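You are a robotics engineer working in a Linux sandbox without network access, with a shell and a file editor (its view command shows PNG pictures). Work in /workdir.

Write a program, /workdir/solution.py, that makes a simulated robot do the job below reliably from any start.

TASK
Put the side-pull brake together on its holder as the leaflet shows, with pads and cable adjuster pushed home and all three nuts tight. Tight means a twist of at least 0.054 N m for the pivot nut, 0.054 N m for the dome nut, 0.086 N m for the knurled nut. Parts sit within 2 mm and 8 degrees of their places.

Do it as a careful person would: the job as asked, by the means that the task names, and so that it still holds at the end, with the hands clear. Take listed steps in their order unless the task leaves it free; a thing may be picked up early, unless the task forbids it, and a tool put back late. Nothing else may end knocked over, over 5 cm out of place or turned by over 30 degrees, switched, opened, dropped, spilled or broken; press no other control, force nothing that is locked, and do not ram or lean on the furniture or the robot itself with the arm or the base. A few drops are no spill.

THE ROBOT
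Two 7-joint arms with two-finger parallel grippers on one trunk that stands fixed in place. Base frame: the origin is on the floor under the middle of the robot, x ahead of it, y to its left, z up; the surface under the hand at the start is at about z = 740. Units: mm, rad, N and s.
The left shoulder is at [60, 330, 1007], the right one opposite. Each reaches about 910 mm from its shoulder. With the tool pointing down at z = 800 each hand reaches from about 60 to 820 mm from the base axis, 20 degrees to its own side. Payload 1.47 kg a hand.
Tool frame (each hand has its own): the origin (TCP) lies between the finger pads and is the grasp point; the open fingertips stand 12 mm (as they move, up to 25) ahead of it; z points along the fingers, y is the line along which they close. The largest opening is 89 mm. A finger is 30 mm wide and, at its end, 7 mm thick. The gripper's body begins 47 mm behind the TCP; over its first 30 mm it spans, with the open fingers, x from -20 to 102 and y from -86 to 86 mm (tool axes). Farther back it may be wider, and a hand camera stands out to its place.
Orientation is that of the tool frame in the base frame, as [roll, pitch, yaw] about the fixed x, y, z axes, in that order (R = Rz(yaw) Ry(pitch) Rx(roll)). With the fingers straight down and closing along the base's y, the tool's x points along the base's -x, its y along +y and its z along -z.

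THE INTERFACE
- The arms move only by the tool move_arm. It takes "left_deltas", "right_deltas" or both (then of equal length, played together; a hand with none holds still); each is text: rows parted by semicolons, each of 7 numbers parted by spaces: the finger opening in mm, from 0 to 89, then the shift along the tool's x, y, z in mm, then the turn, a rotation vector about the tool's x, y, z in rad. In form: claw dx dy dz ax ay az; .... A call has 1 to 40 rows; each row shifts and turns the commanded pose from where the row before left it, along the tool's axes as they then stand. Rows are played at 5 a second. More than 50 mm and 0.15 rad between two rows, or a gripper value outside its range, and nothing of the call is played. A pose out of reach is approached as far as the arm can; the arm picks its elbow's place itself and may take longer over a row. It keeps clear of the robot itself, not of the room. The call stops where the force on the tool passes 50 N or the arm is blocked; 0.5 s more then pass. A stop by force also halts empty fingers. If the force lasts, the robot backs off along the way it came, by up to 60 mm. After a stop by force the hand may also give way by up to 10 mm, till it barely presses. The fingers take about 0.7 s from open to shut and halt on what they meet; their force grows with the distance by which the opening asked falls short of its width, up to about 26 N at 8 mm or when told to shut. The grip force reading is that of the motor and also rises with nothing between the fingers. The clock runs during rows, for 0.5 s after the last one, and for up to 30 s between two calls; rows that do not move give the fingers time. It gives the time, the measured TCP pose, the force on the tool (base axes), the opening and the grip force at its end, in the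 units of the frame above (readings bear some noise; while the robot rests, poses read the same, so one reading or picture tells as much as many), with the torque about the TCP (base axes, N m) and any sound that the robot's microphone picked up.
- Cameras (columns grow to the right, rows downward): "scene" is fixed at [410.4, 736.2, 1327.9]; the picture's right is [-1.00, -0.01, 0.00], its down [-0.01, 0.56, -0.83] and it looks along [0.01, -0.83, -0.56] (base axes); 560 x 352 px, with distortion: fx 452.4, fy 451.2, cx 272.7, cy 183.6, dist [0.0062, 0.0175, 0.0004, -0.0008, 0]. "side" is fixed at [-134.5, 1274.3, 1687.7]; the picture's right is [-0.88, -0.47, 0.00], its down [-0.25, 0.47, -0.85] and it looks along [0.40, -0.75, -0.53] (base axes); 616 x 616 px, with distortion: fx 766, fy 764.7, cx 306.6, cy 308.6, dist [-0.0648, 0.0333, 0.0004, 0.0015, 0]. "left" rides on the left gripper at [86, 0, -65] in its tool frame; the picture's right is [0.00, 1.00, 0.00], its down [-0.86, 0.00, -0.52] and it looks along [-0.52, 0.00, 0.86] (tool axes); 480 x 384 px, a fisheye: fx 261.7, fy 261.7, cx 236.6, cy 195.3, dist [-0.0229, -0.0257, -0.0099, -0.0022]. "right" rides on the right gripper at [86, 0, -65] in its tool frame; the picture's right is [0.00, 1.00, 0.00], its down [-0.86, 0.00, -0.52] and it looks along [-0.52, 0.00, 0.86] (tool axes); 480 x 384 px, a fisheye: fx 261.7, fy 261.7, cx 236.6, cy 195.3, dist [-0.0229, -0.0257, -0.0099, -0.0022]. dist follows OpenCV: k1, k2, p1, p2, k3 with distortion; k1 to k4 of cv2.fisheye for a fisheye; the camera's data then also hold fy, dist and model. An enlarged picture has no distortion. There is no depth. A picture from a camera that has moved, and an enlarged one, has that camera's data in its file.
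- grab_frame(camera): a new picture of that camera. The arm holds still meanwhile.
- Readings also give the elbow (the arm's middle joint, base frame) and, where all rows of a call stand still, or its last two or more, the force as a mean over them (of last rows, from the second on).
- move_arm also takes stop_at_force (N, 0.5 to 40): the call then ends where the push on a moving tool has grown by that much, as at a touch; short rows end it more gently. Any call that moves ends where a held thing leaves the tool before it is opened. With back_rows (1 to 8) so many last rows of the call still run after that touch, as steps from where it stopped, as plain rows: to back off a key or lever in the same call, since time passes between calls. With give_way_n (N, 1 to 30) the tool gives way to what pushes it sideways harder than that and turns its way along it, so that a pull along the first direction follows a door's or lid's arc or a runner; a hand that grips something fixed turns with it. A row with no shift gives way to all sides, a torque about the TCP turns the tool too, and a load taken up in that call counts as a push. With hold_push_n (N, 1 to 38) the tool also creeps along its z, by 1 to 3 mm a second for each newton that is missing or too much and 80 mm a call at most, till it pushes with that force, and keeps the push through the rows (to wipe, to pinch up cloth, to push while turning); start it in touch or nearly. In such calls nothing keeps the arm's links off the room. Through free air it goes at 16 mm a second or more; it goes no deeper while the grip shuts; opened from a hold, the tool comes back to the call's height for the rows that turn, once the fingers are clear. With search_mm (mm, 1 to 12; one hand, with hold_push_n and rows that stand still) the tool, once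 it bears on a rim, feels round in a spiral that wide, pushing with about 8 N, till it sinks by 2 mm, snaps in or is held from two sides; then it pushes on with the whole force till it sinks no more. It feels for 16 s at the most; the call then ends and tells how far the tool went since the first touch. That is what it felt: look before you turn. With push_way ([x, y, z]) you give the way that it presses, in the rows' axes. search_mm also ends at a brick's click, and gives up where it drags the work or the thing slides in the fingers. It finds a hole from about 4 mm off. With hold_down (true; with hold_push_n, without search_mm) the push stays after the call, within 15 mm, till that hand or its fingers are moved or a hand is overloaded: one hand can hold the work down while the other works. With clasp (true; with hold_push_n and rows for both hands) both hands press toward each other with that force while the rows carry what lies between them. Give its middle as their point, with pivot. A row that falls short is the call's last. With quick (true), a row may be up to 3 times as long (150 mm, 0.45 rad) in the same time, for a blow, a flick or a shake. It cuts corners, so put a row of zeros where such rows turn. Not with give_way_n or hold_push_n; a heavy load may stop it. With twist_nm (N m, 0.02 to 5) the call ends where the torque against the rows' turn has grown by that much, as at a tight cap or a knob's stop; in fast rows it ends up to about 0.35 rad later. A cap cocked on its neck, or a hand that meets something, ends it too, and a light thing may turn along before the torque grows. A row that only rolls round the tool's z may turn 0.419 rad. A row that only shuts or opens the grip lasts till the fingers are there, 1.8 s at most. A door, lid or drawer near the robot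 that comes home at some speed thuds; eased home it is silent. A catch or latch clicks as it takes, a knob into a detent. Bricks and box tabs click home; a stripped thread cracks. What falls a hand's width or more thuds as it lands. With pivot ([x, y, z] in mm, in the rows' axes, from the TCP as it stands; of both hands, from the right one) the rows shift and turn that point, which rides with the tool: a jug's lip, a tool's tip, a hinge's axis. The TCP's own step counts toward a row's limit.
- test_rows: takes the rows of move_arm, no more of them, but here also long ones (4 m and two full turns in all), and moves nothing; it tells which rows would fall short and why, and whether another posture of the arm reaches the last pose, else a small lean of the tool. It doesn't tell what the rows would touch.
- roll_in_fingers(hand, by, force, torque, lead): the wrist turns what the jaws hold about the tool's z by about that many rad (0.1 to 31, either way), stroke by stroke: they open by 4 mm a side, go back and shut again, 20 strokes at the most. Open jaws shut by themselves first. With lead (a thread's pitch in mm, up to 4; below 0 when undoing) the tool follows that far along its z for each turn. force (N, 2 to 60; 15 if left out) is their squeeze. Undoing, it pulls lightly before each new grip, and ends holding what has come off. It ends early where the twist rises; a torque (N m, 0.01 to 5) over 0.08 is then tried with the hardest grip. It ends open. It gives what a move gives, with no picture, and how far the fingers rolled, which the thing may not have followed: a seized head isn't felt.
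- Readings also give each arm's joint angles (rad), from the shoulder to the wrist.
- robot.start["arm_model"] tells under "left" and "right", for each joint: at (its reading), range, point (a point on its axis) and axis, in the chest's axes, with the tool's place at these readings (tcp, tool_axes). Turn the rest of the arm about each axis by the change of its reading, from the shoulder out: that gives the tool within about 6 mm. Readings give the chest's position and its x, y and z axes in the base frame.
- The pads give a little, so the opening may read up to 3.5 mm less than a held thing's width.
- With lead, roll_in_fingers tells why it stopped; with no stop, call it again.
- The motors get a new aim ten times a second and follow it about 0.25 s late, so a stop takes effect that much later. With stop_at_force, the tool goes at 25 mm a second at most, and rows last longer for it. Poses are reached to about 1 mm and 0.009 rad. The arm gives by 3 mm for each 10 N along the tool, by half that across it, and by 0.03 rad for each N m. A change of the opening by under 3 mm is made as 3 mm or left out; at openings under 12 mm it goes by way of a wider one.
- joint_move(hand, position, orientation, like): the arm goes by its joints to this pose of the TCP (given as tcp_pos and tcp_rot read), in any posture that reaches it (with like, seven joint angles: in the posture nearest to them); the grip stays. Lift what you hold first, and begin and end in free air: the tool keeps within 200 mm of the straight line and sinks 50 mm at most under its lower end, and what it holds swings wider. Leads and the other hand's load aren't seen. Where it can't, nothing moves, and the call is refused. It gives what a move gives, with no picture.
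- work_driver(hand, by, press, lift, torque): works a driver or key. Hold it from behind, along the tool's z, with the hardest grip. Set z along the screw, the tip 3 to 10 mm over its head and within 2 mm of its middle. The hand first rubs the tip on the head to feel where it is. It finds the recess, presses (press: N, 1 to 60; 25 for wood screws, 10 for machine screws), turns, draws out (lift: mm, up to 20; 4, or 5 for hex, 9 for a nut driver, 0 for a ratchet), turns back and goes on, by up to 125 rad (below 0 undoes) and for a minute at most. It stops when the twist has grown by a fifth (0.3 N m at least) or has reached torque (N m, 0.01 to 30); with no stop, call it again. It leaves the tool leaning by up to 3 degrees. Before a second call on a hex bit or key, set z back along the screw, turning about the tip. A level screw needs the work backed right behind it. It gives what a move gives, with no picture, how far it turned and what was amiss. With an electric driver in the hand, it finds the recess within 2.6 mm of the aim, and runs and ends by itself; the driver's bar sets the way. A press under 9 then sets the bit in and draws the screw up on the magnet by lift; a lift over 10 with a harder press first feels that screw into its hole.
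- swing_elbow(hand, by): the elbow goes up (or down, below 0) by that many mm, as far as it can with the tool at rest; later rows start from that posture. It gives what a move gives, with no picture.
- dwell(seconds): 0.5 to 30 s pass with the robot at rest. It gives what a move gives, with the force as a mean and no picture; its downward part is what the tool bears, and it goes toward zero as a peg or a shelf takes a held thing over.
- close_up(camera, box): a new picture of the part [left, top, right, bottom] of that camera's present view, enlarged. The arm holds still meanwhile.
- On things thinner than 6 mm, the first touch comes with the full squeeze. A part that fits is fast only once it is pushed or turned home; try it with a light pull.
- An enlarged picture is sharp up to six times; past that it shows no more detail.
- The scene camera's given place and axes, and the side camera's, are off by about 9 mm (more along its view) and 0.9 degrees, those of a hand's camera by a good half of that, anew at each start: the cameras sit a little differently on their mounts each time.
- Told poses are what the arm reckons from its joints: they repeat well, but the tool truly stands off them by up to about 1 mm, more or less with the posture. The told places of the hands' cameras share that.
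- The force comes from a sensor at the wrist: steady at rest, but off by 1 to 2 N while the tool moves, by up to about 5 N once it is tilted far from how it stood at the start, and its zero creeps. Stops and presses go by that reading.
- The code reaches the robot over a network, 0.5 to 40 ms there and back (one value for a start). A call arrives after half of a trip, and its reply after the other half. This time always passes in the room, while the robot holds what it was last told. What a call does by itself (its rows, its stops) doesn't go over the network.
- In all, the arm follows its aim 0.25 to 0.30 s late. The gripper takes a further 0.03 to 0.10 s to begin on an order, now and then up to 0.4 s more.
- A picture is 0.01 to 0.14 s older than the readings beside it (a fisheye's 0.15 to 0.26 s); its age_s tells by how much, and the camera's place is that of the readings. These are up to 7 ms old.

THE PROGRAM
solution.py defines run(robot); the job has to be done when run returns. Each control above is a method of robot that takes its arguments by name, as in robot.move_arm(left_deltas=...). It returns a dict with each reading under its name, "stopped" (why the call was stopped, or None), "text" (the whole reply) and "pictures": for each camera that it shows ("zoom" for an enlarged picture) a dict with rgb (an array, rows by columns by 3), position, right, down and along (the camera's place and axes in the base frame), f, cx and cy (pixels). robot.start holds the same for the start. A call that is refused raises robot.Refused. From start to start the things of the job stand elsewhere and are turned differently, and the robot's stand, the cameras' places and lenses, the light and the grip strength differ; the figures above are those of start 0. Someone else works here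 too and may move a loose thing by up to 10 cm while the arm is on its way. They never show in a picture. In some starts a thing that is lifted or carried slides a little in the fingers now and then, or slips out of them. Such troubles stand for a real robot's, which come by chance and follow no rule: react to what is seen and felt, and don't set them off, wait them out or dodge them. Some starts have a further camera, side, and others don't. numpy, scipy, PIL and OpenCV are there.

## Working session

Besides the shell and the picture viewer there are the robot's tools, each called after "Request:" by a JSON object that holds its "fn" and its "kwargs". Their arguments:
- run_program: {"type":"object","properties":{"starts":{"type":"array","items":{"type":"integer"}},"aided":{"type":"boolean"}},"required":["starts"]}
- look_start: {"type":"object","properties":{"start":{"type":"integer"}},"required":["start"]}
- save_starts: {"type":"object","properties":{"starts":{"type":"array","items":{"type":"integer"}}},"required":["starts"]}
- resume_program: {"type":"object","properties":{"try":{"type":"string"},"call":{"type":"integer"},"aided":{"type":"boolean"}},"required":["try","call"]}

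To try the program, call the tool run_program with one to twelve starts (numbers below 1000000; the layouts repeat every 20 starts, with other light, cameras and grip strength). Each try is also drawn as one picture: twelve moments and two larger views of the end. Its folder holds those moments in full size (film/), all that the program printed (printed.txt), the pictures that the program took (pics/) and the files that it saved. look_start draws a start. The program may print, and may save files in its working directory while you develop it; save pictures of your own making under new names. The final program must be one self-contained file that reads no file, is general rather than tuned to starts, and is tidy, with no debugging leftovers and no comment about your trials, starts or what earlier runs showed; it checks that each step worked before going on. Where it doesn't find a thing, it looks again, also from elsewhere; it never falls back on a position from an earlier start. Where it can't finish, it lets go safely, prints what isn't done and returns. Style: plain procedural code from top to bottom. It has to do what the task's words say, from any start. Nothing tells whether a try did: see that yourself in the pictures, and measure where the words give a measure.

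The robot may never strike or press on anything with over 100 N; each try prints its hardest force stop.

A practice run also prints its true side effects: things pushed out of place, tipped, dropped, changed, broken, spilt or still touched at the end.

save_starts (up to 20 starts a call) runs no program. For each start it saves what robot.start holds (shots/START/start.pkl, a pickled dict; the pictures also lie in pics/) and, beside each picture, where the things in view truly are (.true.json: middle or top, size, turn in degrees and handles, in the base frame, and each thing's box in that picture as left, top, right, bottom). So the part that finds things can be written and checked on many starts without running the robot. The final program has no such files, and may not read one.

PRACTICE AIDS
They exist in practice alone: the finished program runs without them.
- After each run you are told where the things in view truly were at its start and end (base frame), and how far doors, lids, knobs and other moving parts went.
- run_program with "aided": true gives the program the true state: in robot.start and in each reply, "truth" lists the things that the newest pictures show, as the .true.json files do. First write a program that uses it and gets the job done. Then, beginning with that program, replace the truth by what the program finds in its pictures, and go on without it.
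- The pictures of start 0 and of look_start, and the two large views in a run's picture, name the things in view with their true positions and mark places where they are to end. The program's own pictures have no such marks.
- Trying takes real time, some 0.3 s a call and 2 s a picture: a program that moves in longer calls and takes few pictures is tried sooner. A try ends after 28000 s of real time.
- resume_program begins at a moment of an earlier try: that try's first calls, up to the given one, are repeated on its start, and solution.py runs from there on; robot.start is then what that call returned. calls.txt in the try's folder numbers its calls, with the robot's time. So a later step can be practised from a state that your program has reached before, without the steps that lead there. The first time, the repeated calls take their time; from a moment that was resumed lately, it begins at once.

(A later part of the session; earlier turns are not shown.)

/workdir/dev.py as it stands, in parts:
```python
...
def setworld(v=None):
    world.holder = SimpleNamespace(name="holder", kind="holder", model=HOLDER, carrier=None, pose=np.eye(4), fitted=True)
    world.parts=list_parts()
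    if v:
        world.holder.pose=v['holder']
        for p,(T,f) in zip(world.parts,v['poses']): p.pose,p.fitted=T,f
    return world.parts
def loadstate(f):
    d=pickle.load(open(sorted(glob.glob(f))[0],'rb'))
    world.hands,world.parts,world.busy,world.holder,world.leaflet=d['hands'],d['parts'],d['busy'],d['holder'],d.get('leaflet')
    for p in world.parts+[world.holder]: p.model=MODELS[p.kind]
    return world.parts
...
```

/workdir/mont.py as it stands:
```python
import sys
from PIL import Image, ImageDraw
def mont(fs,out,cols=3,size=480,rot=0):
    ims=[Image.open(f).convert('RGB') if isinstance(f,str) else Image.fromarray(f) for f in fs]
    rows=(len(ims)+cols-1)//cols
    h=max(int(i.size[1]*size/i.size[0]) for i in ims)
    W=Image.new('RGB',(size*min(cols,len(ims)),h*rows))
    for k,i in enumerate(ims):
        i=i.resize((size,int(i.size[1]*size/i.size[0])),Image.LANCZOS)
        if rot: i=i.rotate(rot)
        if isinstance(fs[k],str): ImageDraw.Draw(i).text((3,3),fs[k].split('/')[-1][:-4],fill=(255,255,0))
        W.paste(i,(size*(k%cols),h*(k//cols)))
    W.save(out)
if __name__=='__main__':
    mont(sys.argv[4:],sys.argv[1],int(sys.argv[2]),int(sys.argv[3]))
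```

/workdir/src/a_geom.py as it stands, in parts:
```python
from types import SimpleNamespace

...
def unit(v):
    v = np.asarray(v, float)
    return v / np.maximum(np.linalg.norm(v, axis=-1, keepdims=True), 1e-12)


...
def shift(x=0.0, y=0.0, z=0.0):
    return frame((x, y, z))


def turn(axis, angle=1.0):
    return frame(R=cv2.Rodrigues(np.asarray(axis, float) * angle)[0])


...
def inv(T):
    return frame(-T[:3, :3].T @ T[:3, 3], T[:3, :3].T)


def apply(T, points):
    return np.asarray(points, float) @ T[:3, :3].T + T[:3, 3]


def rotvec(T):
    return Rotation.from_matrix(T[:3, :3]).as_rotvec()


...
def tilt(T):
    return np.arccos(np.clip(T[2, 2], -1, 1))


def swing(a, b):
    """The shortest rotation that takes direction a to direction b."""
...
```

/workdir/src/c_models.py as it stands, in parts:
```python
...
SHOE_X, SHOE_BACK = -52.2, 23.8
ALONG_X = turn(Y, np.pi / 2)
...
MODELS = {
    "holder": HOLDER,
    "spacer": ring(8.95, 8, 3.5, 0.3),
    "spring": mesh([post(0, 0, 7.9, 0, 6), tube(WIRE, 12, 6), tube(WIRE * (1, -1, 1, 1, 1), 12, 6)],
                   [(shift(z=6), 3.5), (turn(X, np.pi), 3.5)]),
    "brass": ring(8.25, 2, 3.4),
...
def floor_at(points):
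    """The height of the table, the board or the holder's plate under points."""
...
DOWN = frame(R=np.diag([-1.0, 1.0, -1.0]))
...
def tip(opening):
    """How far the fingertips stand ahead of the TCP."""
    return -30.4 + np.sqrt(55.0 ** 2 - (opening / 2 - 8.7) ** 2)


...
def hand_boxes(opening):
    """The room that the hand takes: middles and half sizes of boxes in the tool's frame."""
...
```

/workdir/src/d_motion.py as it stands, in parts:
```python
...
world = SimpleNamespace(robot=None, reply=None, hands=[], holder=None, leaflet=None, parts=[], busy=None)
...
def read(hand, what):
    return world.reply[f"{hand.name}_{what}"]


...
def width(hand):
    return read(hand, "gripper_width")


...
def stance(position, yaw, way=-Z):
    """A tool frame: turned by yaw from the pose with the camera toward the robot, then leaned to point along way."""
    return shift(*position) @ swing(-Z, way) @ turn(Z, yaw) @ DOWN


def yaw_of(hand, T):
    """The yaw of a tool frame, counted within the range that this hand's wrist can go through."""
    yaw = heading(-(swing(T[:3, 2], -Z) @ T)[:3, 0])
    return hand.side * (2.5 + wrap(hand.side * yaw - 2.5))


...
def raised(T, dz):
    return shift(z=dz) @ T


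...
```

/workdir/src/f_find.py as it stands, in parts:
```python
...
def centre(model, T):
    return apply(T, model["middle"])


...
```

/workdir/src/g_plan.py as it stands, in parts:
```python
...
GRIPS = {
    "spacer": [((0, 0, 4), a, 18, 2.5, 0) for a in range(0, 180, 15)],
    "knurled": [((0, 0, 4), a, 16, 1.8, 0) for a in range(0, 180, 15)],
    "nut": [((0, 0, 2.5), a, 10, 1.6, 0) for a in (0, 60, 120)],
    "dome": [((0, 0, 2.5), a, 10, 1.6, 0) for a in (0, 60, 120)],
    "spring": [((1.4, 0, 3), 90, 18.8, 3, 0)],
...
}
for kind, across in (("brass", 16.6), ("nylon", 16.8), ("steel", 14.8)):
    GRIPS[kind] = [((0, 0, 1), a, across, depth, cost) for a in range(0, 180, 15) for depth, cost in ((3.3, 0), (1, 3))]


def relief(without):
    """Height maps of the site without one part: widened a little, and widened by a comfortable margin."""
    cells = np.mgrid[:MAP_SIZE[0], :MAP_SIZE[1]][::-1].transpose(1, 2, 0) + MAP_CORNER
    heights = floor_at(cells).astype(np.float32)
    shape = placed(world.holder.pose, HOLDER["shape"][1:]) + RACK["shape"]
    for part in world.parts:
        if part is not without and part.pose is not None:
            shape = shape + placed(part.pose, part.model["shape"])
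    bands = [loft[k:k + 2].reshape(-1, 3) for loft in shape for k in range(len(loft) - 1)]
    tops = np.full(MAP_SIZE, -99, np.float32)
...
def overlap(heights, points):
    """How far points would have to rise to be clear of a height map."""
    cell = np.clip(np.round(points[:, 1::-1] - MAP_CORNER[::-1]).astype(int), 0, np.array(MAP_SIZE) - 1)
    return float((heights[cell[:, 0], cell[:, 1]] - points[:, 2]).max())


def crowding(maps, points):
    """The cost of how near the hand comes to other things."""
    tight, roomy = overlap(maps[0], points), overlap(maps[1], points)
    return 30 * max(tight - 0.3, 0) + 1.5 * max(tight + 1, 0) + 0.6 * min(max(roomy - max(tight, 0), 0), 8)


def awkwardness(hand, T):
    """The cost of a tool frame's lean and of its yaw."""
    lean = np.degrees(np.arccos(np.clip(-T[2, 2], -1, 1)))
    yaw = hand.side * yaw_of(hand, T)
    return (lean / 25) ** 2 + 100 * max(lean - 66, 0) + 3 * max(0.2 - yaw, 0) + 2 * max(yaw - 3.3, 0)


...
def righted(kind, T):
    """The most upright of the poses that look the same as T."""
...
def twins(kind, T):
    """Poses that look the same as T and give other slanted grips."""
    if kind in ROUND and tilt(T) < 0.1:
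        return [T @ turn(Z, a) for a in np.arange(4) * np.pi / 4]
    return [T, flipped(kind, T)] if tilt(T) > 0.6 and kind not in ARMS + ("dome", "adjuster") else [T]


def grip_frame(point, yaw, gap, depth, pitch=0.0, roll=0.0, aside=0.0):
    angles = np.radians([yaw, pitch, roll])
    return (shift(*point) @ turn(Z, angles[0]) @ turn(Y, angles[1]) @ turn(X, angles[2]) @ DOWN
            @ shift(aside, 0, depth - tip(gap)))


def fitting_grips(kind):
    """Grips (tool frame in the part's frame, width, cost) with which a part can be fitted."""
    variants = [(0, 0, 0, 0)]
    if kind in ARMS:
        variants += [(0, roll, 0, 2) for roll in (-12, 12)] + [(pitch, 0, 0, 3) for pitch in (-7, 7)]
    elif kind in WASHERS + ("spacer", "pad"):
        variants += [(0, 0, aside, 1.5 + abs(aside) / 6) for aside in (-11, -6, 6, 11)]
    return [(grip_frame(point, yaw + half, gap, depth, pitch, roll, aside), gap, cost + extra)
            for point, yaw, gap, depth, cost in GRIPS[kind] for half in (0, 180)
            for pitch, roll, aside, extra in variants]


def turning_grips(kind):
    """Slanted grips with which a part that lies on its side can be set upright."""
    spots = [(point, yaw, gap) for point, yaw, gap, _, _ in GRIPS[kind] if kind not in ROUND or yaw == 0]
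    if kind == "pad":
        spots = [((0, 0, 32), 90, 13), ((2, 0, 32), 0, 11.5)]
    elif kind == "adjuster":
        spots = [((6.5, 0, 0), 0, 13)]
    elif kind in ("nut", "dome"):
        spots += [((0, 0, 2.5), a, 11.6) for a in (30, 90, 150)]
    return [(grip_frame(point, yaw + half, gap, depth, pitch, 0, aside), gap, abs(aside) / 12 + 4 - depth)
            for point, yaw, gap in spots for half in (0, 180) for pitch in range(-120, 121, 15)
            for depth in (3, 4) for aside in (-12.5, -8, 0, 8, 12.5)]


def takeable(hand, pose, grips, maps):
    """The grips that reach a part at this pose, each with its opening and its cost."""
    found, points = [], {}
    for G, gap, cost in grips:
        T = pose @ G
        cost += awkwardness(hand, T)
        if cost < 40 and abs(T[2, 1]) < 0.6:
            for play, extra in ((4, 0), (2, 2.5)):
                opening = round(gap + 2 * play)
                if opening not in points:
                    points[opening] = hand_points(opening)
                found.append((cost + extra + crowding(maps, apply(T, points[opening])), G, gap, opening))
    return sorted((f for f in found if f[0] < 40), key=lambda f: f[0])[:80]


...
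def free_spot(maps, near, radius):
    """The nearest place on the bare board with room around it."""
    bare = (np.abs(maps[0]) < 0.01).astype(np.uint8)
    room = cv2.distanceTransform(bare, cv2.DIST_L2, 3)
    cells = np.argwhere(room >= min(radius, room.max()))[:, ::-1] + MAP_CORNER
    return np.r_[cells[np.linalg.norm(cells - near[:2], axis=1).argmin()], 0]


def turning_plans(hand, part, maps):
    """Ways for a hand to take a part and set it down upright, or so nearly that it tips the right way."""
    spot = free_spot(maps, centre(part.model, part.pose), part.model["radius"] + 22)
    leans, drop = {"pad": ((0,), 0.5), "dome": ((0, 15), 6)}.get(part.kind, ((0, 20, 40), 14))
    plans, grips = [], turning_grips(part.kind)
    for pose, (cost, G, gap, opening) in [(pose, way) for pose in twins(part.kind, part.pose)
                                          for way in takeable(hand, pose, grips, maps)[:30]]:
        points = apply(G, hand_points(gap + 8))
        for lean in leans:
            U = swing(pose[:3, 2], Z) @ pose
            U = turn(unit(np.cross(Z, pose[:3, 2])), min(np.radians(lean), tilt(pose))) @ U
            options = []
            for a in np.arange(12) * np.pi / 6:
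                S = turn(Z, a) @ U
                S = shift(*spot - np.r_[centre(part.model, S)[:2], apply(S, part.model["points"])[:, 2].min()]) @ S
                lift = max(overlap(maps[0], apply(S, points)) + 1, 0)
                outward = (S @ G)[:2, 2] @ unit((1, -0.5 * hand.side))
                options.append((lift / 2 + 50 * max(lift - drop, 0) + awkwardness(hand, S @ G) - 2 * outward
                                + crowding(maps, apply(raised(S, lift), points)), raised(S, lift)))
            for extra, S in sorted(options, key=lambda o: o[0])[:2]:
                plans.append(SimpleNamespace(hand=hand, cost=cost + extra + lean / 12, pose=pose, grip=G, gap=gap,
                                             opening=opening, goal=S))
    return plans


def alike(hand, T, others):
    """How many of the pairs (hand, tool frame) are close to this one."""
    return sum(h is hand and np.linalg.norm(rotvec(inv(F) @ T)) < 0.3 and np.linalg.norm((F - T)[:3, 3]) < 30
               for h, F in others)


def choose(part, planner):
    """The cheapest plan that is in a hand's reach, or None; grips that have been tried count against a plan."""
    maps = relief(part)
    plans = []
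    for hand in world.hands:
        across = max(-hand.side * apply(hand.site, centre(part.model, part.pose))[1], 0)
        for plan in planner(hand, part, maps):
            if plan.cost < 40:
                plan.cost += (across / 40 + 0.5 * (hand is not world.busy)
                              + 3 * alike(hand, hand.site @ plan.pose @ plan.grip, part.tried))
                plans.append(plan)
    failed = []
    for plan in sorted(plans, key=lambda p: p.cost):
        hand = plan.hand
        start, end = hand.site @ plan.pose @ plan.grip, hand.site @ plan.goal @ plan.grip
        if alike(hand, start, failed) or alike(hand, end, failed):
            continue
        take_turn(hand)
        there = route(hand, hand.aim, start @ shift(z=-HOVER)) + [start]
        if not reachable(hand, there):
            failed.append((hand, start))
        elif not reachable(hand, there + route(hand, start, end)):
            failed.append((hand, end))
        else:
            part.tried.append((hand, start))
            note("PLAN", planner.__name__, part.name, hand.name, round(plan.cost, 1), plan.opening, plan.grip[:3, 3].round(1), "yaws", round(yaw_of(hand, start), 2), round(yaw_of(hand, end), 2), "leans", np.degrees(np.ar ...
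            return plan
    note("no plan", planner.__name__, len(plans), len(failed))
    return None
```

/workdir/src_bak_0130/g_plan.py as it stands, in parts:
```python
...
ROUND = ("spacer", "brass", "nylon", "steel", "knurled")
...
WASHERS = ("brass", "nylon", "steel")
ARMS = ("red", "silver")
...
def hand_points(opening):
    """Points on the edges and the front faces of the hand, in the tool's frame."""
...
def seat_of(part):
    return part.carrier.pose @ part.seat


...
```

View /workdir/pics/a.png

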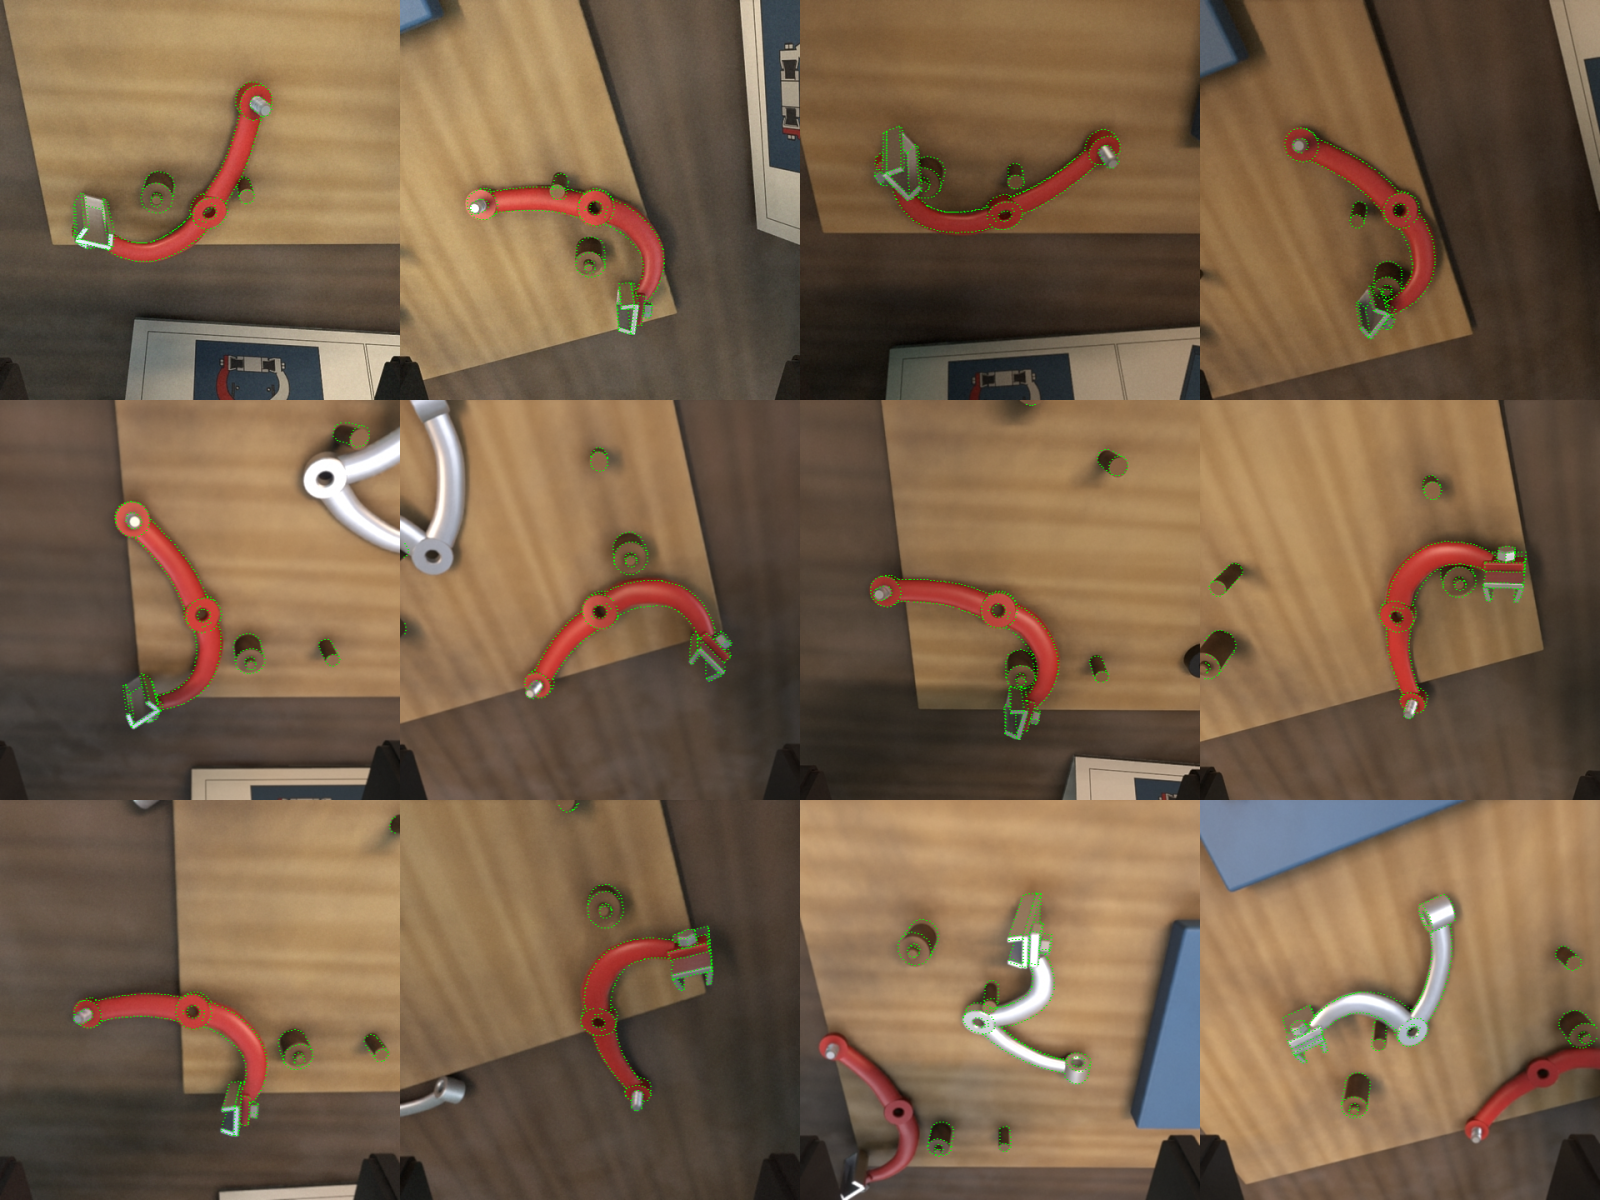

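```bash
cd /workdir && cat > t25.py <<'E'
exec(open('dev.py').read())
from scipy.spatial import ConvexHull
def stable(kind):
    m=MODELS[kind]; vol=0; com=0
    for loft in m['shape']:
        for k in range(len(loft)-1):
            b=loft[k:k+2].reshape(-1,3); v=ConvexHull(b).volume; vol+=v; com=com+v*b.mean(0)
    com/=vol; H=ConvexHull(m['points']); out=[]
    for eq,s in zip(H.equations,H.simplices):
        n=eq[:3]; d=-(n@com+eq[3]); p=com+d*n; A=m['points'][s]
        w=np.linalg.lstsq(np.c_[A,np.ones(3)].T,np.r_[p,1],rcond=None)[0]
        if (w>-1e-6).all(): out.append((d,-n))
    return com,vol,sorted(out,key=lambda o:o[0])
if __name__=='__main__':
  for kind in ('red','silver','dome','spring','adjuster'):
    com,vol,out=stable(kind); print(kind,com,round(vol))
    for d,up in out[:8]: print('   h %.1f'%d,up,'tilt %.0f'%np.degrees(np.arccos(up[2])))
E
python3 t25.py; grep -A28 "DONE first brass" runs/027_start31/log.txt | cut -c1-200
```

```text
red [-18.44   0.67   2.84] 10733
   h 10.3 [-0.28 -0.03  0.96] tilt 16
   h 10.8 [-0.28  0.13 -0.95] tilt 162
   h 24.8 [ 0.85 -0.53 -0.  ] tilt 90
   h 25.7 [-0.89  0.46  0.  ] tilt 90
   h 26.8 [ 0.74 -0.52 -0.42] tilt 115
   h 27.3 [-1.   -0.06 -0.  ] tilt 90
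silver [-7.3  25.76  1.17] 11611
   h 7.8 [-0.04  0.08 -1.  ] tilt 175
   h 12.4 [-0.33  0.22  0.92] tilt 23
   h 23.8 [ 0.32 -0.91  0.25] tilt 75
   h 24.9 [ 0.33 -0.93 -0.12] tilt 97
   h 29.2 [ 0.42  0.91 -0.  ] tilt 90
   h 52.9 [ 1.   -0.07  0.  ] tilt 90
dome [-0.    0.    4.45] 732
   h 4.5 [0. 0. 1.] tilt 0
   h 4.5 [0. 0. 1.] tilt 0
   h 5.0 [ 0.84 -0.49 -0.23] tilt 103
   h 5.0 [-0.84 -0.49 -0.23] tilt 103
   h 5.0 [ 0.84  0.49 -0.23] tilt 103
   h 5.0 [-0.84  0.49 -0.23] tilt 103
   h 5.0 [ 0.87 -0.5   0.  ] tilt 90
   h 5.0 [-0.87  0.5  -0.  ] tilt 90
spring [-0.63  0.    3.  ] 1381
   h 3.0 [0. 0. 1.] tilt 0
   h 3.0 [-0.  0. -1.] tilt 180
   h 30.2 [ 1.   -0.    0.02] tilt 89
   h 30.2 [ 1.    0.   -0.02] tilt 91
adjuster [3.41 0.   0.  ] 2124
   h 6.4 [-0.    0.13  0.99] tilt 8
   h 6.4 [-0.   -0.13  0.99] tilt 8
   h 6.4 [ 0.    0.79 -0.61] tilt 128
   h 6.4 [ 0.    0.13 -0.99] tilt 172
   h 6.4 [-0.    0.92  0.38] tilt 68
   h 6.4 [-0.   -0.61  0.79] tilt 38
   h 6.4 [-0.   -0.38  0.92] tilt 22
   h 6.4 [-0.   -0.79  0.61] tilt 52
274 DONE first brass washer
274 REAL 404 cpu 34
274 no plan fitting_plans 0 0
280 PLAN turning_plans red arm right 1.6 25 [ -8.6 -18.6  26.1] yaws -1.85 -2.87 leans [10. 15.] z 16.0 unreachable 0
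283 hover red arm 0.74 [-1.1  0.1  0.1] 50
290 reached False [-0.32  0.39 -2.05] [-0.9  0.2 -0.1]
290 TROUBLE the fingers could not get round the red arm
295 holder [ 0.54 -0.55  0.03] 0.78 at [ 0.4 -0.2] 0.0 arms []
295 REAL 434 cpu 36
304 examined right [  57. -151.    5.] [('red', 0.76), ('red', 0.65)] 53
304   found red arm [ 541.4 -171.3  760.4] 17
304 no plan fitting_plans 0 0
304 PLAN turning_plans red arm right 4.1 25 [ -8.6 -18.6  26.1] yaws -1.84 -2.86 leans [10. 15.] z 16.0 unreachable 0
314 hover red arm 0.75 [-0.2  0.3  0.2] 54
321 reached False [-0.21  0.83 -2.36] [-0.6 -0.2  0.4]
321 TROUBLE the fingers could not get round the red arm
326 holder [ 0.07 -0.22 -0.11] 0.78 at [ 0.5 -0.5] -0.0 arms []
326 REAL 477 cpu 43
335 examined right [  57. -151.    5.] [('red', 0.75), ('red', 0.48)] 57
335   found red arm [ 541.4 -171.2  760.3] 17
335 no plan fitting_plans 0 0
335 PLAN turning_plans red arm right 4.5 25 [ -7.6 -15.5  28. ] yaws -1.53 -2.51 leans [25. 30.] z 16.0 unreachable 0
346 hover red arm 0.7 [-0.2 -0.1  0.4] 58
353 reached False [ 0.2   0.23 -0.09] [-0.3  0.  -0.4]
354 closed 13.3 17.3 27.5 [ 0.7 -0.4  1.1]
354 TROUBLE the red arm is not in the fingers
362 holder [ 0.07 -0.16 -0.11] 0.78 at [ 0.5 -0.6] -0.0 arms []
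362 REAL 538 cpu 51
371 examined right [  57. -151.    5.] [('red', 0.76), ('red', 0.75)] 61
```

```bash
cd /workdir && python3 - <<'E'
p='src/g_plan.py'; s=open(p).read()
s=s.replace('''for kind, across in (("brass", 16.6), ("nylon", 16.8), ("steel", 14.8)):
    GRIPS[kind] = [((0, 0, 1), a, across, depth, cost) for a in range(0, 180, 15) for depth, cost in ((3.3, 0), (1, 3))]
''','''for kind, across in (("brass", 16.6), ("nylon", 16.8), ("steel", 14.8)):
    GRIPS[kind] = [((0, 0, 1), a, across, depth, cost) for a in range(0, 180, 15) for depth, cost in ((3.3, 0), (1, 3))]

# Where a part may be gripped from any slant, to be moved or turned over: the point, the heading and the width.
HANDLES = {kind: [GRIPS[kind][0][:3]] for kind in ROUND + ("spring",)}
HANDLES["nut"] = HANDLES["dome"] = [((0, 0, 2.5), a, 11.6 if a % 60 else 10) for a in range(0, 180, 30)]
HANDLES["pad"] = [((0, 0, 32), 90, 13), ((2, 0, 32), 0, 11.5)]
HANDLES["adjuster"] = [((6.5, 0, 0), 0, 13)]
HANDLES["red"] = [((0, 0, 3), 76, 17.9), ((SHOE_X, -21.8, 14), 0, 8.5), ((SHOE_X, -21.8, -9), 0, 8.5),
                  ((SHOE_X, -26.1, 3), 0, 17)]
HANDLES["silver"] = [((30, 56.5, 2.8), 90, 12), ((SHOE_X, 21.8, -9), 0, 8.5), ((SHOE_X, 26.1, 3), 0, 17)]
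RESTS = {"red": swing((-0.28, -0.03, 0.96), Z), "silver": swing((-0.33, 0.22, 0.92), Z)}
''')
s=s.replace('''def awkwardness(hand, T):
    """The cost of a tool frame's lean and of its yaw."""
    lean = np.degrees(np.arccos(np.clip(-T[2, 2], -1, 1)))
    yaw = hand.side * yaw_of(hand, T)
''','''def lean_of(T):
    """How many degrees a tool frame is from pointing straight down."""
    return 180 - np.degrees(tilt(T))


def awkwardness(hand, T):
    """The cost of a tool frame's lean and of its yaw."""
    lean, yaw = lean_of(T), hand.side * yaw_of(hand, T)
''')
old=s[s.index('def fitting_grips('):s.index('def takeable(')]
new='''def fitting_grips(kind):
    """Grips (tool frame in the part's frame, width, cost) with which a part can be fitted."""
    variants = [(0, 0, 0)]
    if kind in ARMS:
        variants += [(pitch, 0, 3) for pitch in (-7, 7)]
    elif kind in WASHERS + ("spacer", "pad"):
        variants += [(0, aside, 1.5 + abs(aside) / 6) for aside in (-11, -6, 6, 11)]
    return [(grip_frame(point, yaw + half, gap, depth, pitch, aside), gap, cost + extra)
            for point, yaw, gap, depth, cost in GRIPS[kind] for half in (0, 180) for pitch, aside, extra in variants]


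def handling_grips(kind):
    """Grips with which a part can be moved, and in which only the pads touch it."""
    grips, depths = [], (4, 6) if kind in ARMS else (1, 3) if kind in WASHERS else (3, 4)
    for point, yaw, gap in HANDLES[kind]:
        middles, halves = hand_boxes(gap + 1.5)
        for half, pitch, depth, aside in product((0, 180), range(-165, 181, 15), depths, (-12.5, -8, 0, 8, 12.5)):
            G = grip_frame(point, yaw + half, gap, depth, pitch, aside)
            if not (np.abs(apply(inv(G), MODELS[kind]["points"])[:, None] - middles) < halves).all(2).any():
                grips.append((G, gap, abs(aside) / 12 + depths[1] - depth))
    return grips


'''
s=s.replace(old,new)
s=s.replace('''def grip_frame(point, yaw, gap, depth, pitch=0.0, roll=0.0, aside=0.0):
    angles = np.radians([yaw, pitch, roll])
    return (shift(*point) @ turn(Z, angles[0]) @ turn(Y, angles[1]) @ turn(X, angles[2]) @ DOWN
            @ shift(aside, 0, depth - tip(gap)))
''','''def grip_frame(point, yaw, gap, depth, pitch=0.0, aside=0.0):
    return (shift(*point) @ turn(Z, np.radians(yaw)) @ turn(Y, np.radians(pitch)) @ DOWN
            @ shift(aside, 0, depth - tip(gap)))
''')
old=s[s.index('def turning_plans('):s.index('def alike(')]
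new='''def moving_plans(hand, part, maps, grips, stands, drop):
    """Ways for a hand to take a part and let it go over a free spot, at most drop mm over it.

    stands(grip) lists how the part may be turned then, each with a cost.
    """
    spot, plans = free_spot(maps, centre(part.model, part.pose), part.model["radius"] + 22), []
    for pose in twins(part.kind, part.pose):
        for cost, G, gap, opening in takeable(hand, pose, grips, maps)[:40]:
            points, options = apply(G, hand_points(gap + 8)), []
            for (U, extra), a in product(stands(pose, G), np.arange(12) * np.pi / 6):
                S = turn(Z, a) @ U
                S = shift(*spot - np.r_[centre(part.model, S)[:2], apply(S, part.model["points"])[:, 2].min()]) @ S
                lift = max(overlap(maps[0], apply(S, points)) + 1, 0)
                outward = (S @ G)[:2, 2] @ unit((1, -0.5 * hand.side))
                extra += lift / 2 + 50 * max(lift - drop, 0) + awkwardness(hand, S @ G) - 2 * outward
                if extra < 40:
                    options.append((extra + crowding(maps, apply(raised(S, lift), points)), raised(S, lift)))
            plans += [SimpleNamespace(hand=hand, cost=cost + extra, pose=pose, grip=G, gap=gap, opening=opening, goal=S)
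                      for extra, S in sorted(options, key=lambda o: o[0])[:4]]
    return plans


def turning_plans(hand, part, maps):
    """Ways to set a part down upright, or so nearly that it tips the right way."""
    leans, drop = {"pad": ((0,), 0.5), "dome": ((0, 15, 30), 6)}.get(part.kind, ((0, 20, 40), 14))
    rest = RESTS.get(part.kind, np.eye(4))

    def stands(_, G):
        toward_upright = rotvec(swing((rest @ G)[:3, 2], -Z)) / max(lean_of(rest @ G), 1)
        return [(turn(toward_upright, lean) @ rest, lean / 12) for lean in leans if lean <= lean_of(rest @ G)]

    grips = [grip for grip in handling_grips(part.kind) if lean_of(rest @ grip[0]) < 66 + leans[-1]]
    return moving_plans(hand, part, maps, grips, stands, drop)


def shifting_plans(hand, part, maps):
    """Ways to set a part down as it lies, where there is more room."""
    return moving_plans(hand, part, maps, handling_grips(part.kind), lambda pose, _: [(pose, 0)], 4)


'''
s=s.replace(old,new)
s=s.replace('def choose(part, planner):','def choose(part, planner, limit):').replace('if plan.cost < 40:\n                plan.cost +=','if plan.cost < limit:\n                plan.cost +=')
s=s.replace('stands(grip) lists','stands(pose, grip) lists')
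open(p,'w').write(s)
p='src/a_geom.py'; s=open(p).read()
s=s.replace('from types import SimpleNamespace','from itertools import product\nfrom types import SimpleNamespace'); open(p,'w').write(s)
E
cat > t23.py <<'E'
exec(open('dev.py').read())
import time
reachable=lambda *a:True; take_turn=lambda h:setattr(world,'busy',h)
def note(*w): pass
def show(p):
    t0=time.time()
    for t,pl,lim in (('F',fitting_plans,14),('T',turning_plans,20),('S',shifting_plans,15),('TT',turning_plans,40),('FF',fitting_plans,40)):
        if plan:=choose(p,pl,lim):
            G=plan.grip; tipp=apply(G,(0,0,tip(plan.gap))); low=apply(plan.goal,p.model['points']); 
            return f"{p.kind[:3]} t{np.degrees(tilt(p.pose)):.0f} {t}{plan.cost:.0f} {plan.hand.name[0]} o{plan.opening-plan.gap:.0f} g{tipp[0]:.0f},{tipp[1]:.0f},{tipp[2]:.0f}"+(f" gap{plan.gap} leans {lean_of(plan.pose@G):.0f},{lean_of(plan.goal@G):.0f} end t{np.degrees(tilt(plan.goal)):.0f} drop{low[:,2].min():.0f} {time.time()-t0:.0f}s" if t[0]!='F' else '')
    return p.kind+' NONE'
if __name__=='__main__' and len(sys.argv)>1:
  ks=[int(k) for k in sys.argv[1].split(',')]
  for d in sorted(glob.glob(sys.argv[2] if len(sys.argv)>2 else 'runs/0[23][90]_start*'),key=lambda d:int(d.split('start')[1])%20):
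    if not glob.glob(d+'/state_00*'): continue
    P=loadstate(d+'/state_00*'); out=[]
    for k,p in enumerate(P):
        if k in ks and p.pose is not None: out.append(show(p))
        p.pose=seat_of(p); p.fitted=True
    print(int(d.split('start')[1])%20,' | '.join(o for o in out if not any(f' F{k} ' in o for k in range(4))),flush=True)
E
python3 t23.py 0,3,5,9,10,13
```

```text
0 red t7 F4 r o8 g-8,-16,-1
1 red t16 F5 r o8 g-14,-23,-1
2 red t16 T1 r o8 g-52,-22,8 gap8.5 leans 16,16 end t16 drop0 2s | sil t14 F4 r o8 g-14,23,-1
3 
4 
5 spa t52 F9 l o8 g6,-0,2 | red t16 F9 r o8 g-7,-15,-1
6 spa t0 F4 l o8 g6,-10,2 | red t16 F7 r o8 g-13,-23,-1
7 spa t90 T9 l o8 g6,-0,-8 gap18 leans 45,5 end t40 drop0 2s | red t7 F7 r o8 g-13,-23,-1 | sil t31 F4 r o8 g-18,27,-1 | pad t90 S3 l o8 g-0,-3,32 gap13 leans 7,7 end t90 drop1 2s
8 red t28 F6 r o8 g-14,-23,-1
9 
11 spa t90 T8 l o8 g3,-0,-4 gap18 leans 45,5 end t40 drop0 2s | red t17 T1 r o8 g-52,-22,8 gap8.5 leans 17,16 end t16 drop0 2s | sil t14 F4 r o8 g-14,23,-1 | pad t90 S6 l o4 g-0,-3,32 gap13 leans 7,7 end t90 drop1 2s
12 spa t90 T9 r o8 g1,-0,-4 gap18 leans 30,20 end t40 drop3 3s | sil t14 F4 r o8 g-14,23,-1
13 red t15 T1 r o8 g-52,-22,8 gap8.5 leans 15,16 end t16 drop0 3s | sil t22 T1 r o8 g-56,26,-6 gap17 leans 16,16 end t23 drop0 2s
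15 spa t88 T8 l o8 g6,-0,-8 gap18 leans 43,5 end t40 drop0 2s | red t13 F4 r o8 g1,29,-1
16 red t15 T0 r o8 g-52,-22,8 gap8.5 leans 15,16 end t16 drop0 2s
18 red t16 F9 r o4 g-13,-23,-1
19 red t16 F9 r o8 g-14,-23,-1
```

```bash
cd /workdir && cat > t10.py <<'E'
import sys; A=sys.argv[:]; sys.argv=sys.argv[:1]
exec(open('t23.py').read())
P=setworld()
H=[SimpleNamespace(name=n,side=s,site=shift(534,30,749),aim=stance((400,0,900),0)) for n,s in (('right',-1),('left',1))]; world.hands=H; world.busy=H[1]
world.leaflet=shift(150,0,-9)
def at(kind,x,y,R):
    m=MODELS[kind]; T=shift(*(np.r_[x,y,0]-centre(m,R)))@R; p=apply(T,m['points']); return raised(T,-(p[:,2]-floor_at(p)).min())
r=np.radians; C=[]
for yaw in (0,100,200):
  C+=[('red',3,-20,-120,turn(Z,r(yaw))@swing((-0.28,0.13,-0.95),Z)),('sil',5,-40,-120,turn(Z,r(yaw))@swing((-0.04,0.08,-1),Z))]
  C+=[('red',3,-20,-120,turn(Z,r(yaw))@RESTS['red']),('sil',5,-40,-120,turn(Z,r(yaw))@RESTS['silver'])]
  C+=[('dome',8,-110,0,turn(Z,r(yaw))@turn(X,1.57)),('dome',8,-110,0,turn(Z,r(yaw))@turn(X,1.8))]
for yaw in (-110,17):
  for R in (turn(X,r(90))@turn(Z,-.115),turn(Y,r(90)),turn(Y,r(-90))): C.append(('pad',9,-120,20,turn(Z,r(yaw))@R))
C+=[('nut',7,-110,0,turn(X,1.57)),('nut',7,-110,0,np.eye(4)),('dome',8,-110,0,np.eye(4)),('brass',2,-110,0,np.eye(4)),('brass table',2,-220,0,np.eye(4)),('brass edge',2,-110,0,turn(X,1.57)),('brass plate',4,20,-30,np.eye(4)),('spring',1,-120,0,np.eye(4)),('adj',11,-110,0,turn(Z,1)),('adj up',11,-110,0,ALONG_X),('kn',13,-110,0,turn(X,1.57)),('dome plate',8,20,-30,turn(X,1.57)),('pad plate',9,20,-30,turn(X,1.57))]
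for name,k,x,y,R in C[int(A[1])::2]:
    for i,p in enumerate(P): p.pose=p.home; p.fitted=False; p.tried=[]
    for p in P[:k]: p.pose=seat_of(p); p.fitted=True
    p=P[k]; p.pose=righted(p.kind,at(p.kind,x,y,R)); print(name,':',show(p),flush=True)
E
(python3 t10.py 0 > m0.txt & python3 t10.py 1 > m1.txt; wait); sort m0.txt m1.txt
```

```text
adj : adj t0 T7 r o8 g18,-0,6 gap13 leans 45,45 end t0 drop0 1s
adj up : adj t90 T6 l o8 g10,-0,8 gap13 leans 0,50 end t40 drop0 2s
brass : bra t0 F4 l o8 g0,0,0
brass edge : bra t90 T7 l o8 g-3,0,14 gap16.6 leans 0,50 end t40 drop0 5s
brass plate : nyl t0 F7 l o8 g5,-3,0
brass table : bra t0 F4 l o8 g0,0,0
dome : dom t0 F0 l o8 g0,0,1
dome : dom t103 S1 l o8 g-0,-4,4 gap11.6 leans 2,2 end t103 drop0 6s
dome : dom t103 S4 l o8 g-0,-3,-10 gap11.6 leans 13,13 end t103 drop0 3s
dome : dom t103 S4 l o8 g-0,-4,4 gap11.6 leans 2,2 end t103 drop0 7s
dome : dom t90 S3 r o8 g0,0,-10 gap11.6 leans 15,15 end t90 drop0 5s
dome : dom t90 T11 l o8 g0,9,-7 gap11.6 leans 60,0 end t30 drop0 3s
dome : dom t90 T9 l o8 g-0,-4,15 gap11.6 leans 0,60 end t30 drop1 2s
dome plate : dome NONE
kn : knu t90 T17 l o4 g-1,0,17 gap16 leans 15,65 end t40 drop0 1s
nut : nut t0 F1 l o8 g0,0,1
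nut : nut t90 T16 l o8 g0,0,15 gap11.6 leans 15,65 end t40 drop0 3s
pad : pad t90 T6 l o8 g3,0,23 gap11.5 leans 30,60 end t0 drop0 2s
pad : pad t90 T6 l o8 g3,0,23 gap11.5 leans 30,60 end t0 drop0 2s
pad : pad t90 T8 l o8 g-0,-7,21 gap13 leans 45,45 end t0 drop0 1s
pad : pad t90 T8 l o8 g-2,0,20 gap11.5 leans 30,60 end t0 drop0 1s
pad : pad t90 T8 l o8 g-2,0,20 gap11.5 leans 30,60 end t0 drop0 1s
pad : pad t90 T8 l o8 g0,7,21 gap13 leans 45,45 end t0 drop0 1s
pad plate : pad t90 T8 r o8 g0,9,22 gap13 leans 60,30 end t0 drop0 1s
red : red t16 F11 r o8 g-13,-23,-1
red : red t16 F11 r o8 g-13,-23,-1
red : red t16 F6 r o8 g-13,-23,-1
red : red t162 T12 r o8 g-41,-22,-17 gap8.5 leans 44,64 end t56 drop0 2s
red : red t162 T13 r o8 g-41,-22,-17 gap8.5 leans 44,64 end t56 drop0 1s
red : red t162 T13 r o8 g-44,-22,-15 gap8.5 leans 59,49 end t56 drop0 4s
sil : sil t175 S0 r o8 g-52,22,-3 gap8.5 leans 5,5 end t175 drop0 3s
sil : sil t175 S1 r o8 g-44,22,-3 gap8.5 leans 5,5 end t175 drop0 4s
sil : sil t175 T15 r o8 g-41,22,-17 gap8.5 leans 58,60 end t61 drop0 1s
sil : sil t23 F3 r o8 g-14,23,-1
sil : sil t23 F5 r o8 g-14,23,-1
sil : sil t23 T1 r o8 g-56,26,-6 gap17 leans 16,16 end t23 drop0 2s
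spring : spr t0 F1 l o8 g1,0,0
```

```bash
cd /workdir && ls -d runs/028*; for d in runs/028*; do grep -iE "PLAN|search|feel|held|entry" $d/log.txt | cut -c1-230 | head -40; done
```

```text
runs/028_start33
159 PLAN fitting_plans pivot spacer left 7.6 26 [-5.5  9.5 26.1] yaws 5.18 1.56 leans [0. 0.] z 18.0 unreachable 0
186 held pivot spacer [ 0.02 -0.08  0.  ] [0.  0.8 0. ] 0.79 1
201   search None [  0.6   -0.28 -41.72] [-0.1 -0.9  3. ] ['the left tool went since the first touch: [-0.8, 0.2, -41.4]']
207 held pivot spacer [ 0.02 -0.02  0.  ] [0.  0.2 0. ] 0.81 2
222   search None [  0.28  -0.69 -41.63] [-1.5  0.3  4.7] ['the left tool went since the first touch: [0.3, 1.4, -41.7]']
228 held pivot spacer [-0.   -0.03  0.  ] [0.  0.8 0. ] 0.81 3
236 held pivot spacer [0.   0.03 0.  ] [ 0.   0.1 -0.1] 0.81 4
244 held pivot spacer [-0.   -0.01  0.  ] [ 0.   0.3 -0. ] 0.82 5
261 PLAN fitting_plans return spring left 0.0 27 [ 1.4  0.  24.6] yaws 1.56 1.56 leans [0. 0.] z 26.0 unreachable 0
279 held return spring [ 0.11 -0.25 -0.  ] [-0.2 -0.9  1. ] 0.63 8
295   search stopped in row 1 (left hand): it sank and bears again, or is held from two sides; the commanded pose is now the measured one [  0.22  -0.64 -33.47] [0.6 0.3 0.8] ['the left tool went since the first touch: [-1.6, -1.8
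300 held return spring [-0.02  0.    0.  ] [-0.1 -0.  -0.1] 0.62 9
319 PLAN fitting_plans first brass washer left 1.9 25 [ 0.   0.  22.3] yaws 3.14 1.56 leans [0. 0.] z 32.4 unreachable 0
342 held first brass washer [-0.35 -0.01 -0.  ] [0.  1.2 0. ] 0.79 12
354   search stopped in row 1 (left hand): it sank and bears again, or is held from two sides; the commanded pose is now the measured one [  0.15   0.78 -27.54] [ 0.1 -1.1  1.1] ['the left tool went since the first touch: [-1.3, 0
360 held first brass washer [-0.02  0.02 -0.  ] [0.  0.2 0. ] 0.77 13
371   search stopped in row 1 (left hand): it sank and bears again, or is held from two sides; the commanded pose is now the measured one [ -0.03   1.22 -27.89] [ 0.3 -0.3  1. ] ['the left tool went since the first touch: [-0.3, -
377 held first brass washer [-0.01  0.03 -0.  ] [ 0. -0. -0.] 0.75 14
390   search stopped in row 1 (left hand): it sank and bears again, or is held from two sides; the commanded pose is now the measured one [ -0.37  -0.17 -28.31] [-0.4 -0.1  1.1] ['the left tool went since the first touch: [1.7, 0.
395 held first brass washer [ 0.   -0.02 -0.  ] [-0.   0.1  0. ] 0.75 15
403 held first brass washer [-0.02  0.01 -0.  ] [-0.  -0.1 -0. ] 0.76 16
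412 held first brass washer [-0.01 -0.01 -0.  ] [-0. -0.  0.] 0.78 17
421 held first brass washer [ 0.   -0.01 -0.  ] [-0.   0.1  0. ] 0.77 18
```

```bash
cd /workdir && for s in 25 27 32; do echo == $s; awk '/DONE first brass/{f=1} /DONE silver arm$/{f=0} f' runs/027_start$s/log.txt | grep -E "PLAN|held|entry|slide|TROUBLE|seat|wider|closed" | awk '/PLAN.*nylon/{g=1} /PLAN.*silver/{g=0} !g' | cut -c1-125; done
```

```text
== 25
345 PLAN fitting_plans red arm right 7.2 25 [ -7.6 -15.5  23.8] yaws -5.17 -2.01 leans [16.  0.] z 34.0 unreachable 0
362 closed 18.0 17.3 28.0 [-0.2 -0.4  1.1]
371 held red arm [ 1.2  -0.06 -0.21] [ 0.8 -0.4  2.1] 0.76 57
376 slide False -0.01 [-0.1  0.2  0. ]
376 entry [-0.12 -0.03  3.01] [-0.4 -0.2  0.1]
379 slide True 11.79 [-0.8 -0.6 -0.4]
381 slide False 0.39 [-0.3  0.   0.1]
384 slide False 0.99 [0.1 0.  1.9]
388 seat red arm 0.74 [ 0.5  -0.41 -0.34] [-0.4  0.3 -1.9] 58
438 PLAN fitting_plans silver arm right 3.8 26 [-18.5  26.7  23.8] yaws -1.72 -0.59 leans [29.  0.] z 42.0 unreachable 0
450 closed 17.7 17.5 28.7 [ 0.1 -0.5  0.6]
457 held silver arm [-0.17  0.7   0.28] [ 0.3  0.7 -0.4] 0.67 64
462 slide False 1.31 [-0.9 -0.9  3.5]
462 entry [-0.22  0.22  1.7 ] [-1.2 -1.3  3.8]
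465 slide False 0.61 [ 0.2 -2.6  1.5]
468 slide True 1.31 [-0.3 -1.   0.3]
469 slide False 1.21 [ 0.  -2.5  2.5]
473 seat silver arm 0.58 [-0.37 -0.26  0.54] [-0.1  0.1 -1.4] 65
== 27
347 PLAN fitting_plans red arm right 7.7 25 [-15.3 -25.1  23.6] yaws -0.82 -2.36 leans [4. 7.] z 34.0 unreachable 0
360 closed 17.2 16.9 27.1 [-0.1 -0.2 -0.2]
367 held red arm [-1.1  -0.64 -1.16] [ 0.5  1.  -1.6] 0.71 57
372 slide False 0.01 [-0.2 -0.1 -0.1]
372 entry [-0.08  0.02  3.  ] [-0.4  0.1 -0.9]
375 slide False 0.31 [-0.1 -0.2 -0.1]
378 slide False -0.19 [-0.2 -0.2  0.1]
382 seat red arm 0.72 [ 0.44 -0.43 -0.57] [-0.3  0.3 -0.4] 58
425 PLAN fitting_plans silver arm right 4.0 26 [-18.5  26.7  23.8] yaws -3.21 -0.59 leans [30.  0.] z 42.0 unreachable 0
439 closed 17.6 17.5 26.7 [-2.9  0.5  0.2]
448 held silver arm [-0.04  0.96 -0.23] [ 0.3 -0.1 -1.5] 0.58 63
453 slide False -0.32 [ 0.   0.  -0.3]
453 entry [-0.42 -0.14  3.32] [-0.6  0.  -0.6]
456 slide False 0.08 [ 0.6 -0.2 -0.6]
458 slide False 0.28 [ 0.   0.1 -0.4]
462 seat silver arm 0.68 [-0.09  0.08 -0.68] [-0.3  0.2  0.1] 64
== 32
360 PLAN fitting_plans red arm right 1.1 26 [ 0.   0.  23.8] yaws -1.81 -1.8 leans [1. 0.] z 34.0 unreachable 0
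370 closed 17.5 17.9 27.9 [ 0.1  0.3 -0.2]
375 TROUBLE stopped in row 5 (right hand): the held thing left the tool; the commanded pose is now the measured one
400 PLAN fitting_plans red arm right 4.5 21 [ 0.8 29.  23.8] yaws -1.46 -1.5 leans [18.  0.] z 34.0 unreachable 0
414 closed 13.5 13.1 27.7 [ 0.9  0.2 -0.3]
420 held red arm [-0.2   0.51  0.12] [ 0.1  0.3 -1. ] 0.71 64
425 slide False 0.66 [0.1 0.1 0.2]
425 entry [-0.24  0.19  2.35] [ 0.4  0.4 -0.5]
429 slide False -0.44 [0.1 0.1 0. ]
431 slide False 0.66 [-0.3 -0.5 -0.1]
435 seat red arm 0.71 [ 0.1  -0.02 -0.49] [-0.1 -0.2 -0.4] 65
482 PLAN fitting_plans silver arm right 4.8 25 [-13.8  23.2  23.8] yaws -1.53 -3.9 leans [14.  0.] z 42.0 unreachable 0
493 closed 15.8 17 27.6 [ 0.3 -0.2 -0.3]
501 held silver arm [0.31 0.01 0.31] [-2.4  0.3  1.2] 0.57 70
506 slide True 1.9 [ 0.2 -0.5  0.4]
508 slide False 1.7 [-0.8 -0.9  3.4]
508 entry [-0.22 -0.22  1.32] [-0.7 -0.4  2.9]
510 held silver arm [0.32 0.08 0.38] [-0.4 -0.5  0.2] 0.61 71
514 slide True 2.57 [-0.3  0.1  0.8]
517 slide True 2.57 [-0.1 -0.1  0.9]
517 entry [-0.2  -0.4   0.45] [0.2 0.2 0.2]
518 held silver arm [0.05 0.08 0.23] [-0.4  0.1  0.2] 0.6 72
523 slide True 2.72 [-0.1  0.1  1.1]
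525 slide False 2.62 [-1.  -0.3  3.9]
525 entry [ 0.07 -0.73  0.42] [-0.9 -0.1  3.2]
526 held silver arm [0.09 0.09 0.24] [-0.2  0.1 -0. ] 0.61 73
531 slide True 3.23 [ 0.2 -0.2  1. ]
534 slide True 2.53 [ 0.2 -0.1  0.3]
536 slide False 1.93 [0.2 0.  2.9]
536 entry [ 0.29 -0.37  1.1 ] [0.4 0.3 2.1]
537 TROUBLE the silver arm does not go in
563 PLAN fitting_plans silver arm right 2.1 25 [-13.8  23.2  23.8] yaws -0.77 -0.76 leans [22.  0.] z 42.0 unreachable 0
580 closed 15.8 17 28.3 [ 0.9  0.  -0.3]
586 held silver arm [-0.07  0.98 -0.13] [ 0.5 -0.3 -1.3] 0.58 78
590 slide False 0.06 [ 0.1 -0.1  0.1]
590 entry [-0.53 -0.06  2.94] [ 0.3  0.  -0.6]
593 slide False -0.04 [ 0.2 -0.1  0.1]
596 slide False -0.04 [0.3 0.3 0.8]
600 seat silver arm 0.69 [-0.23  0.1  -0.53] [-0.2 -0.  -0.2] 79
```

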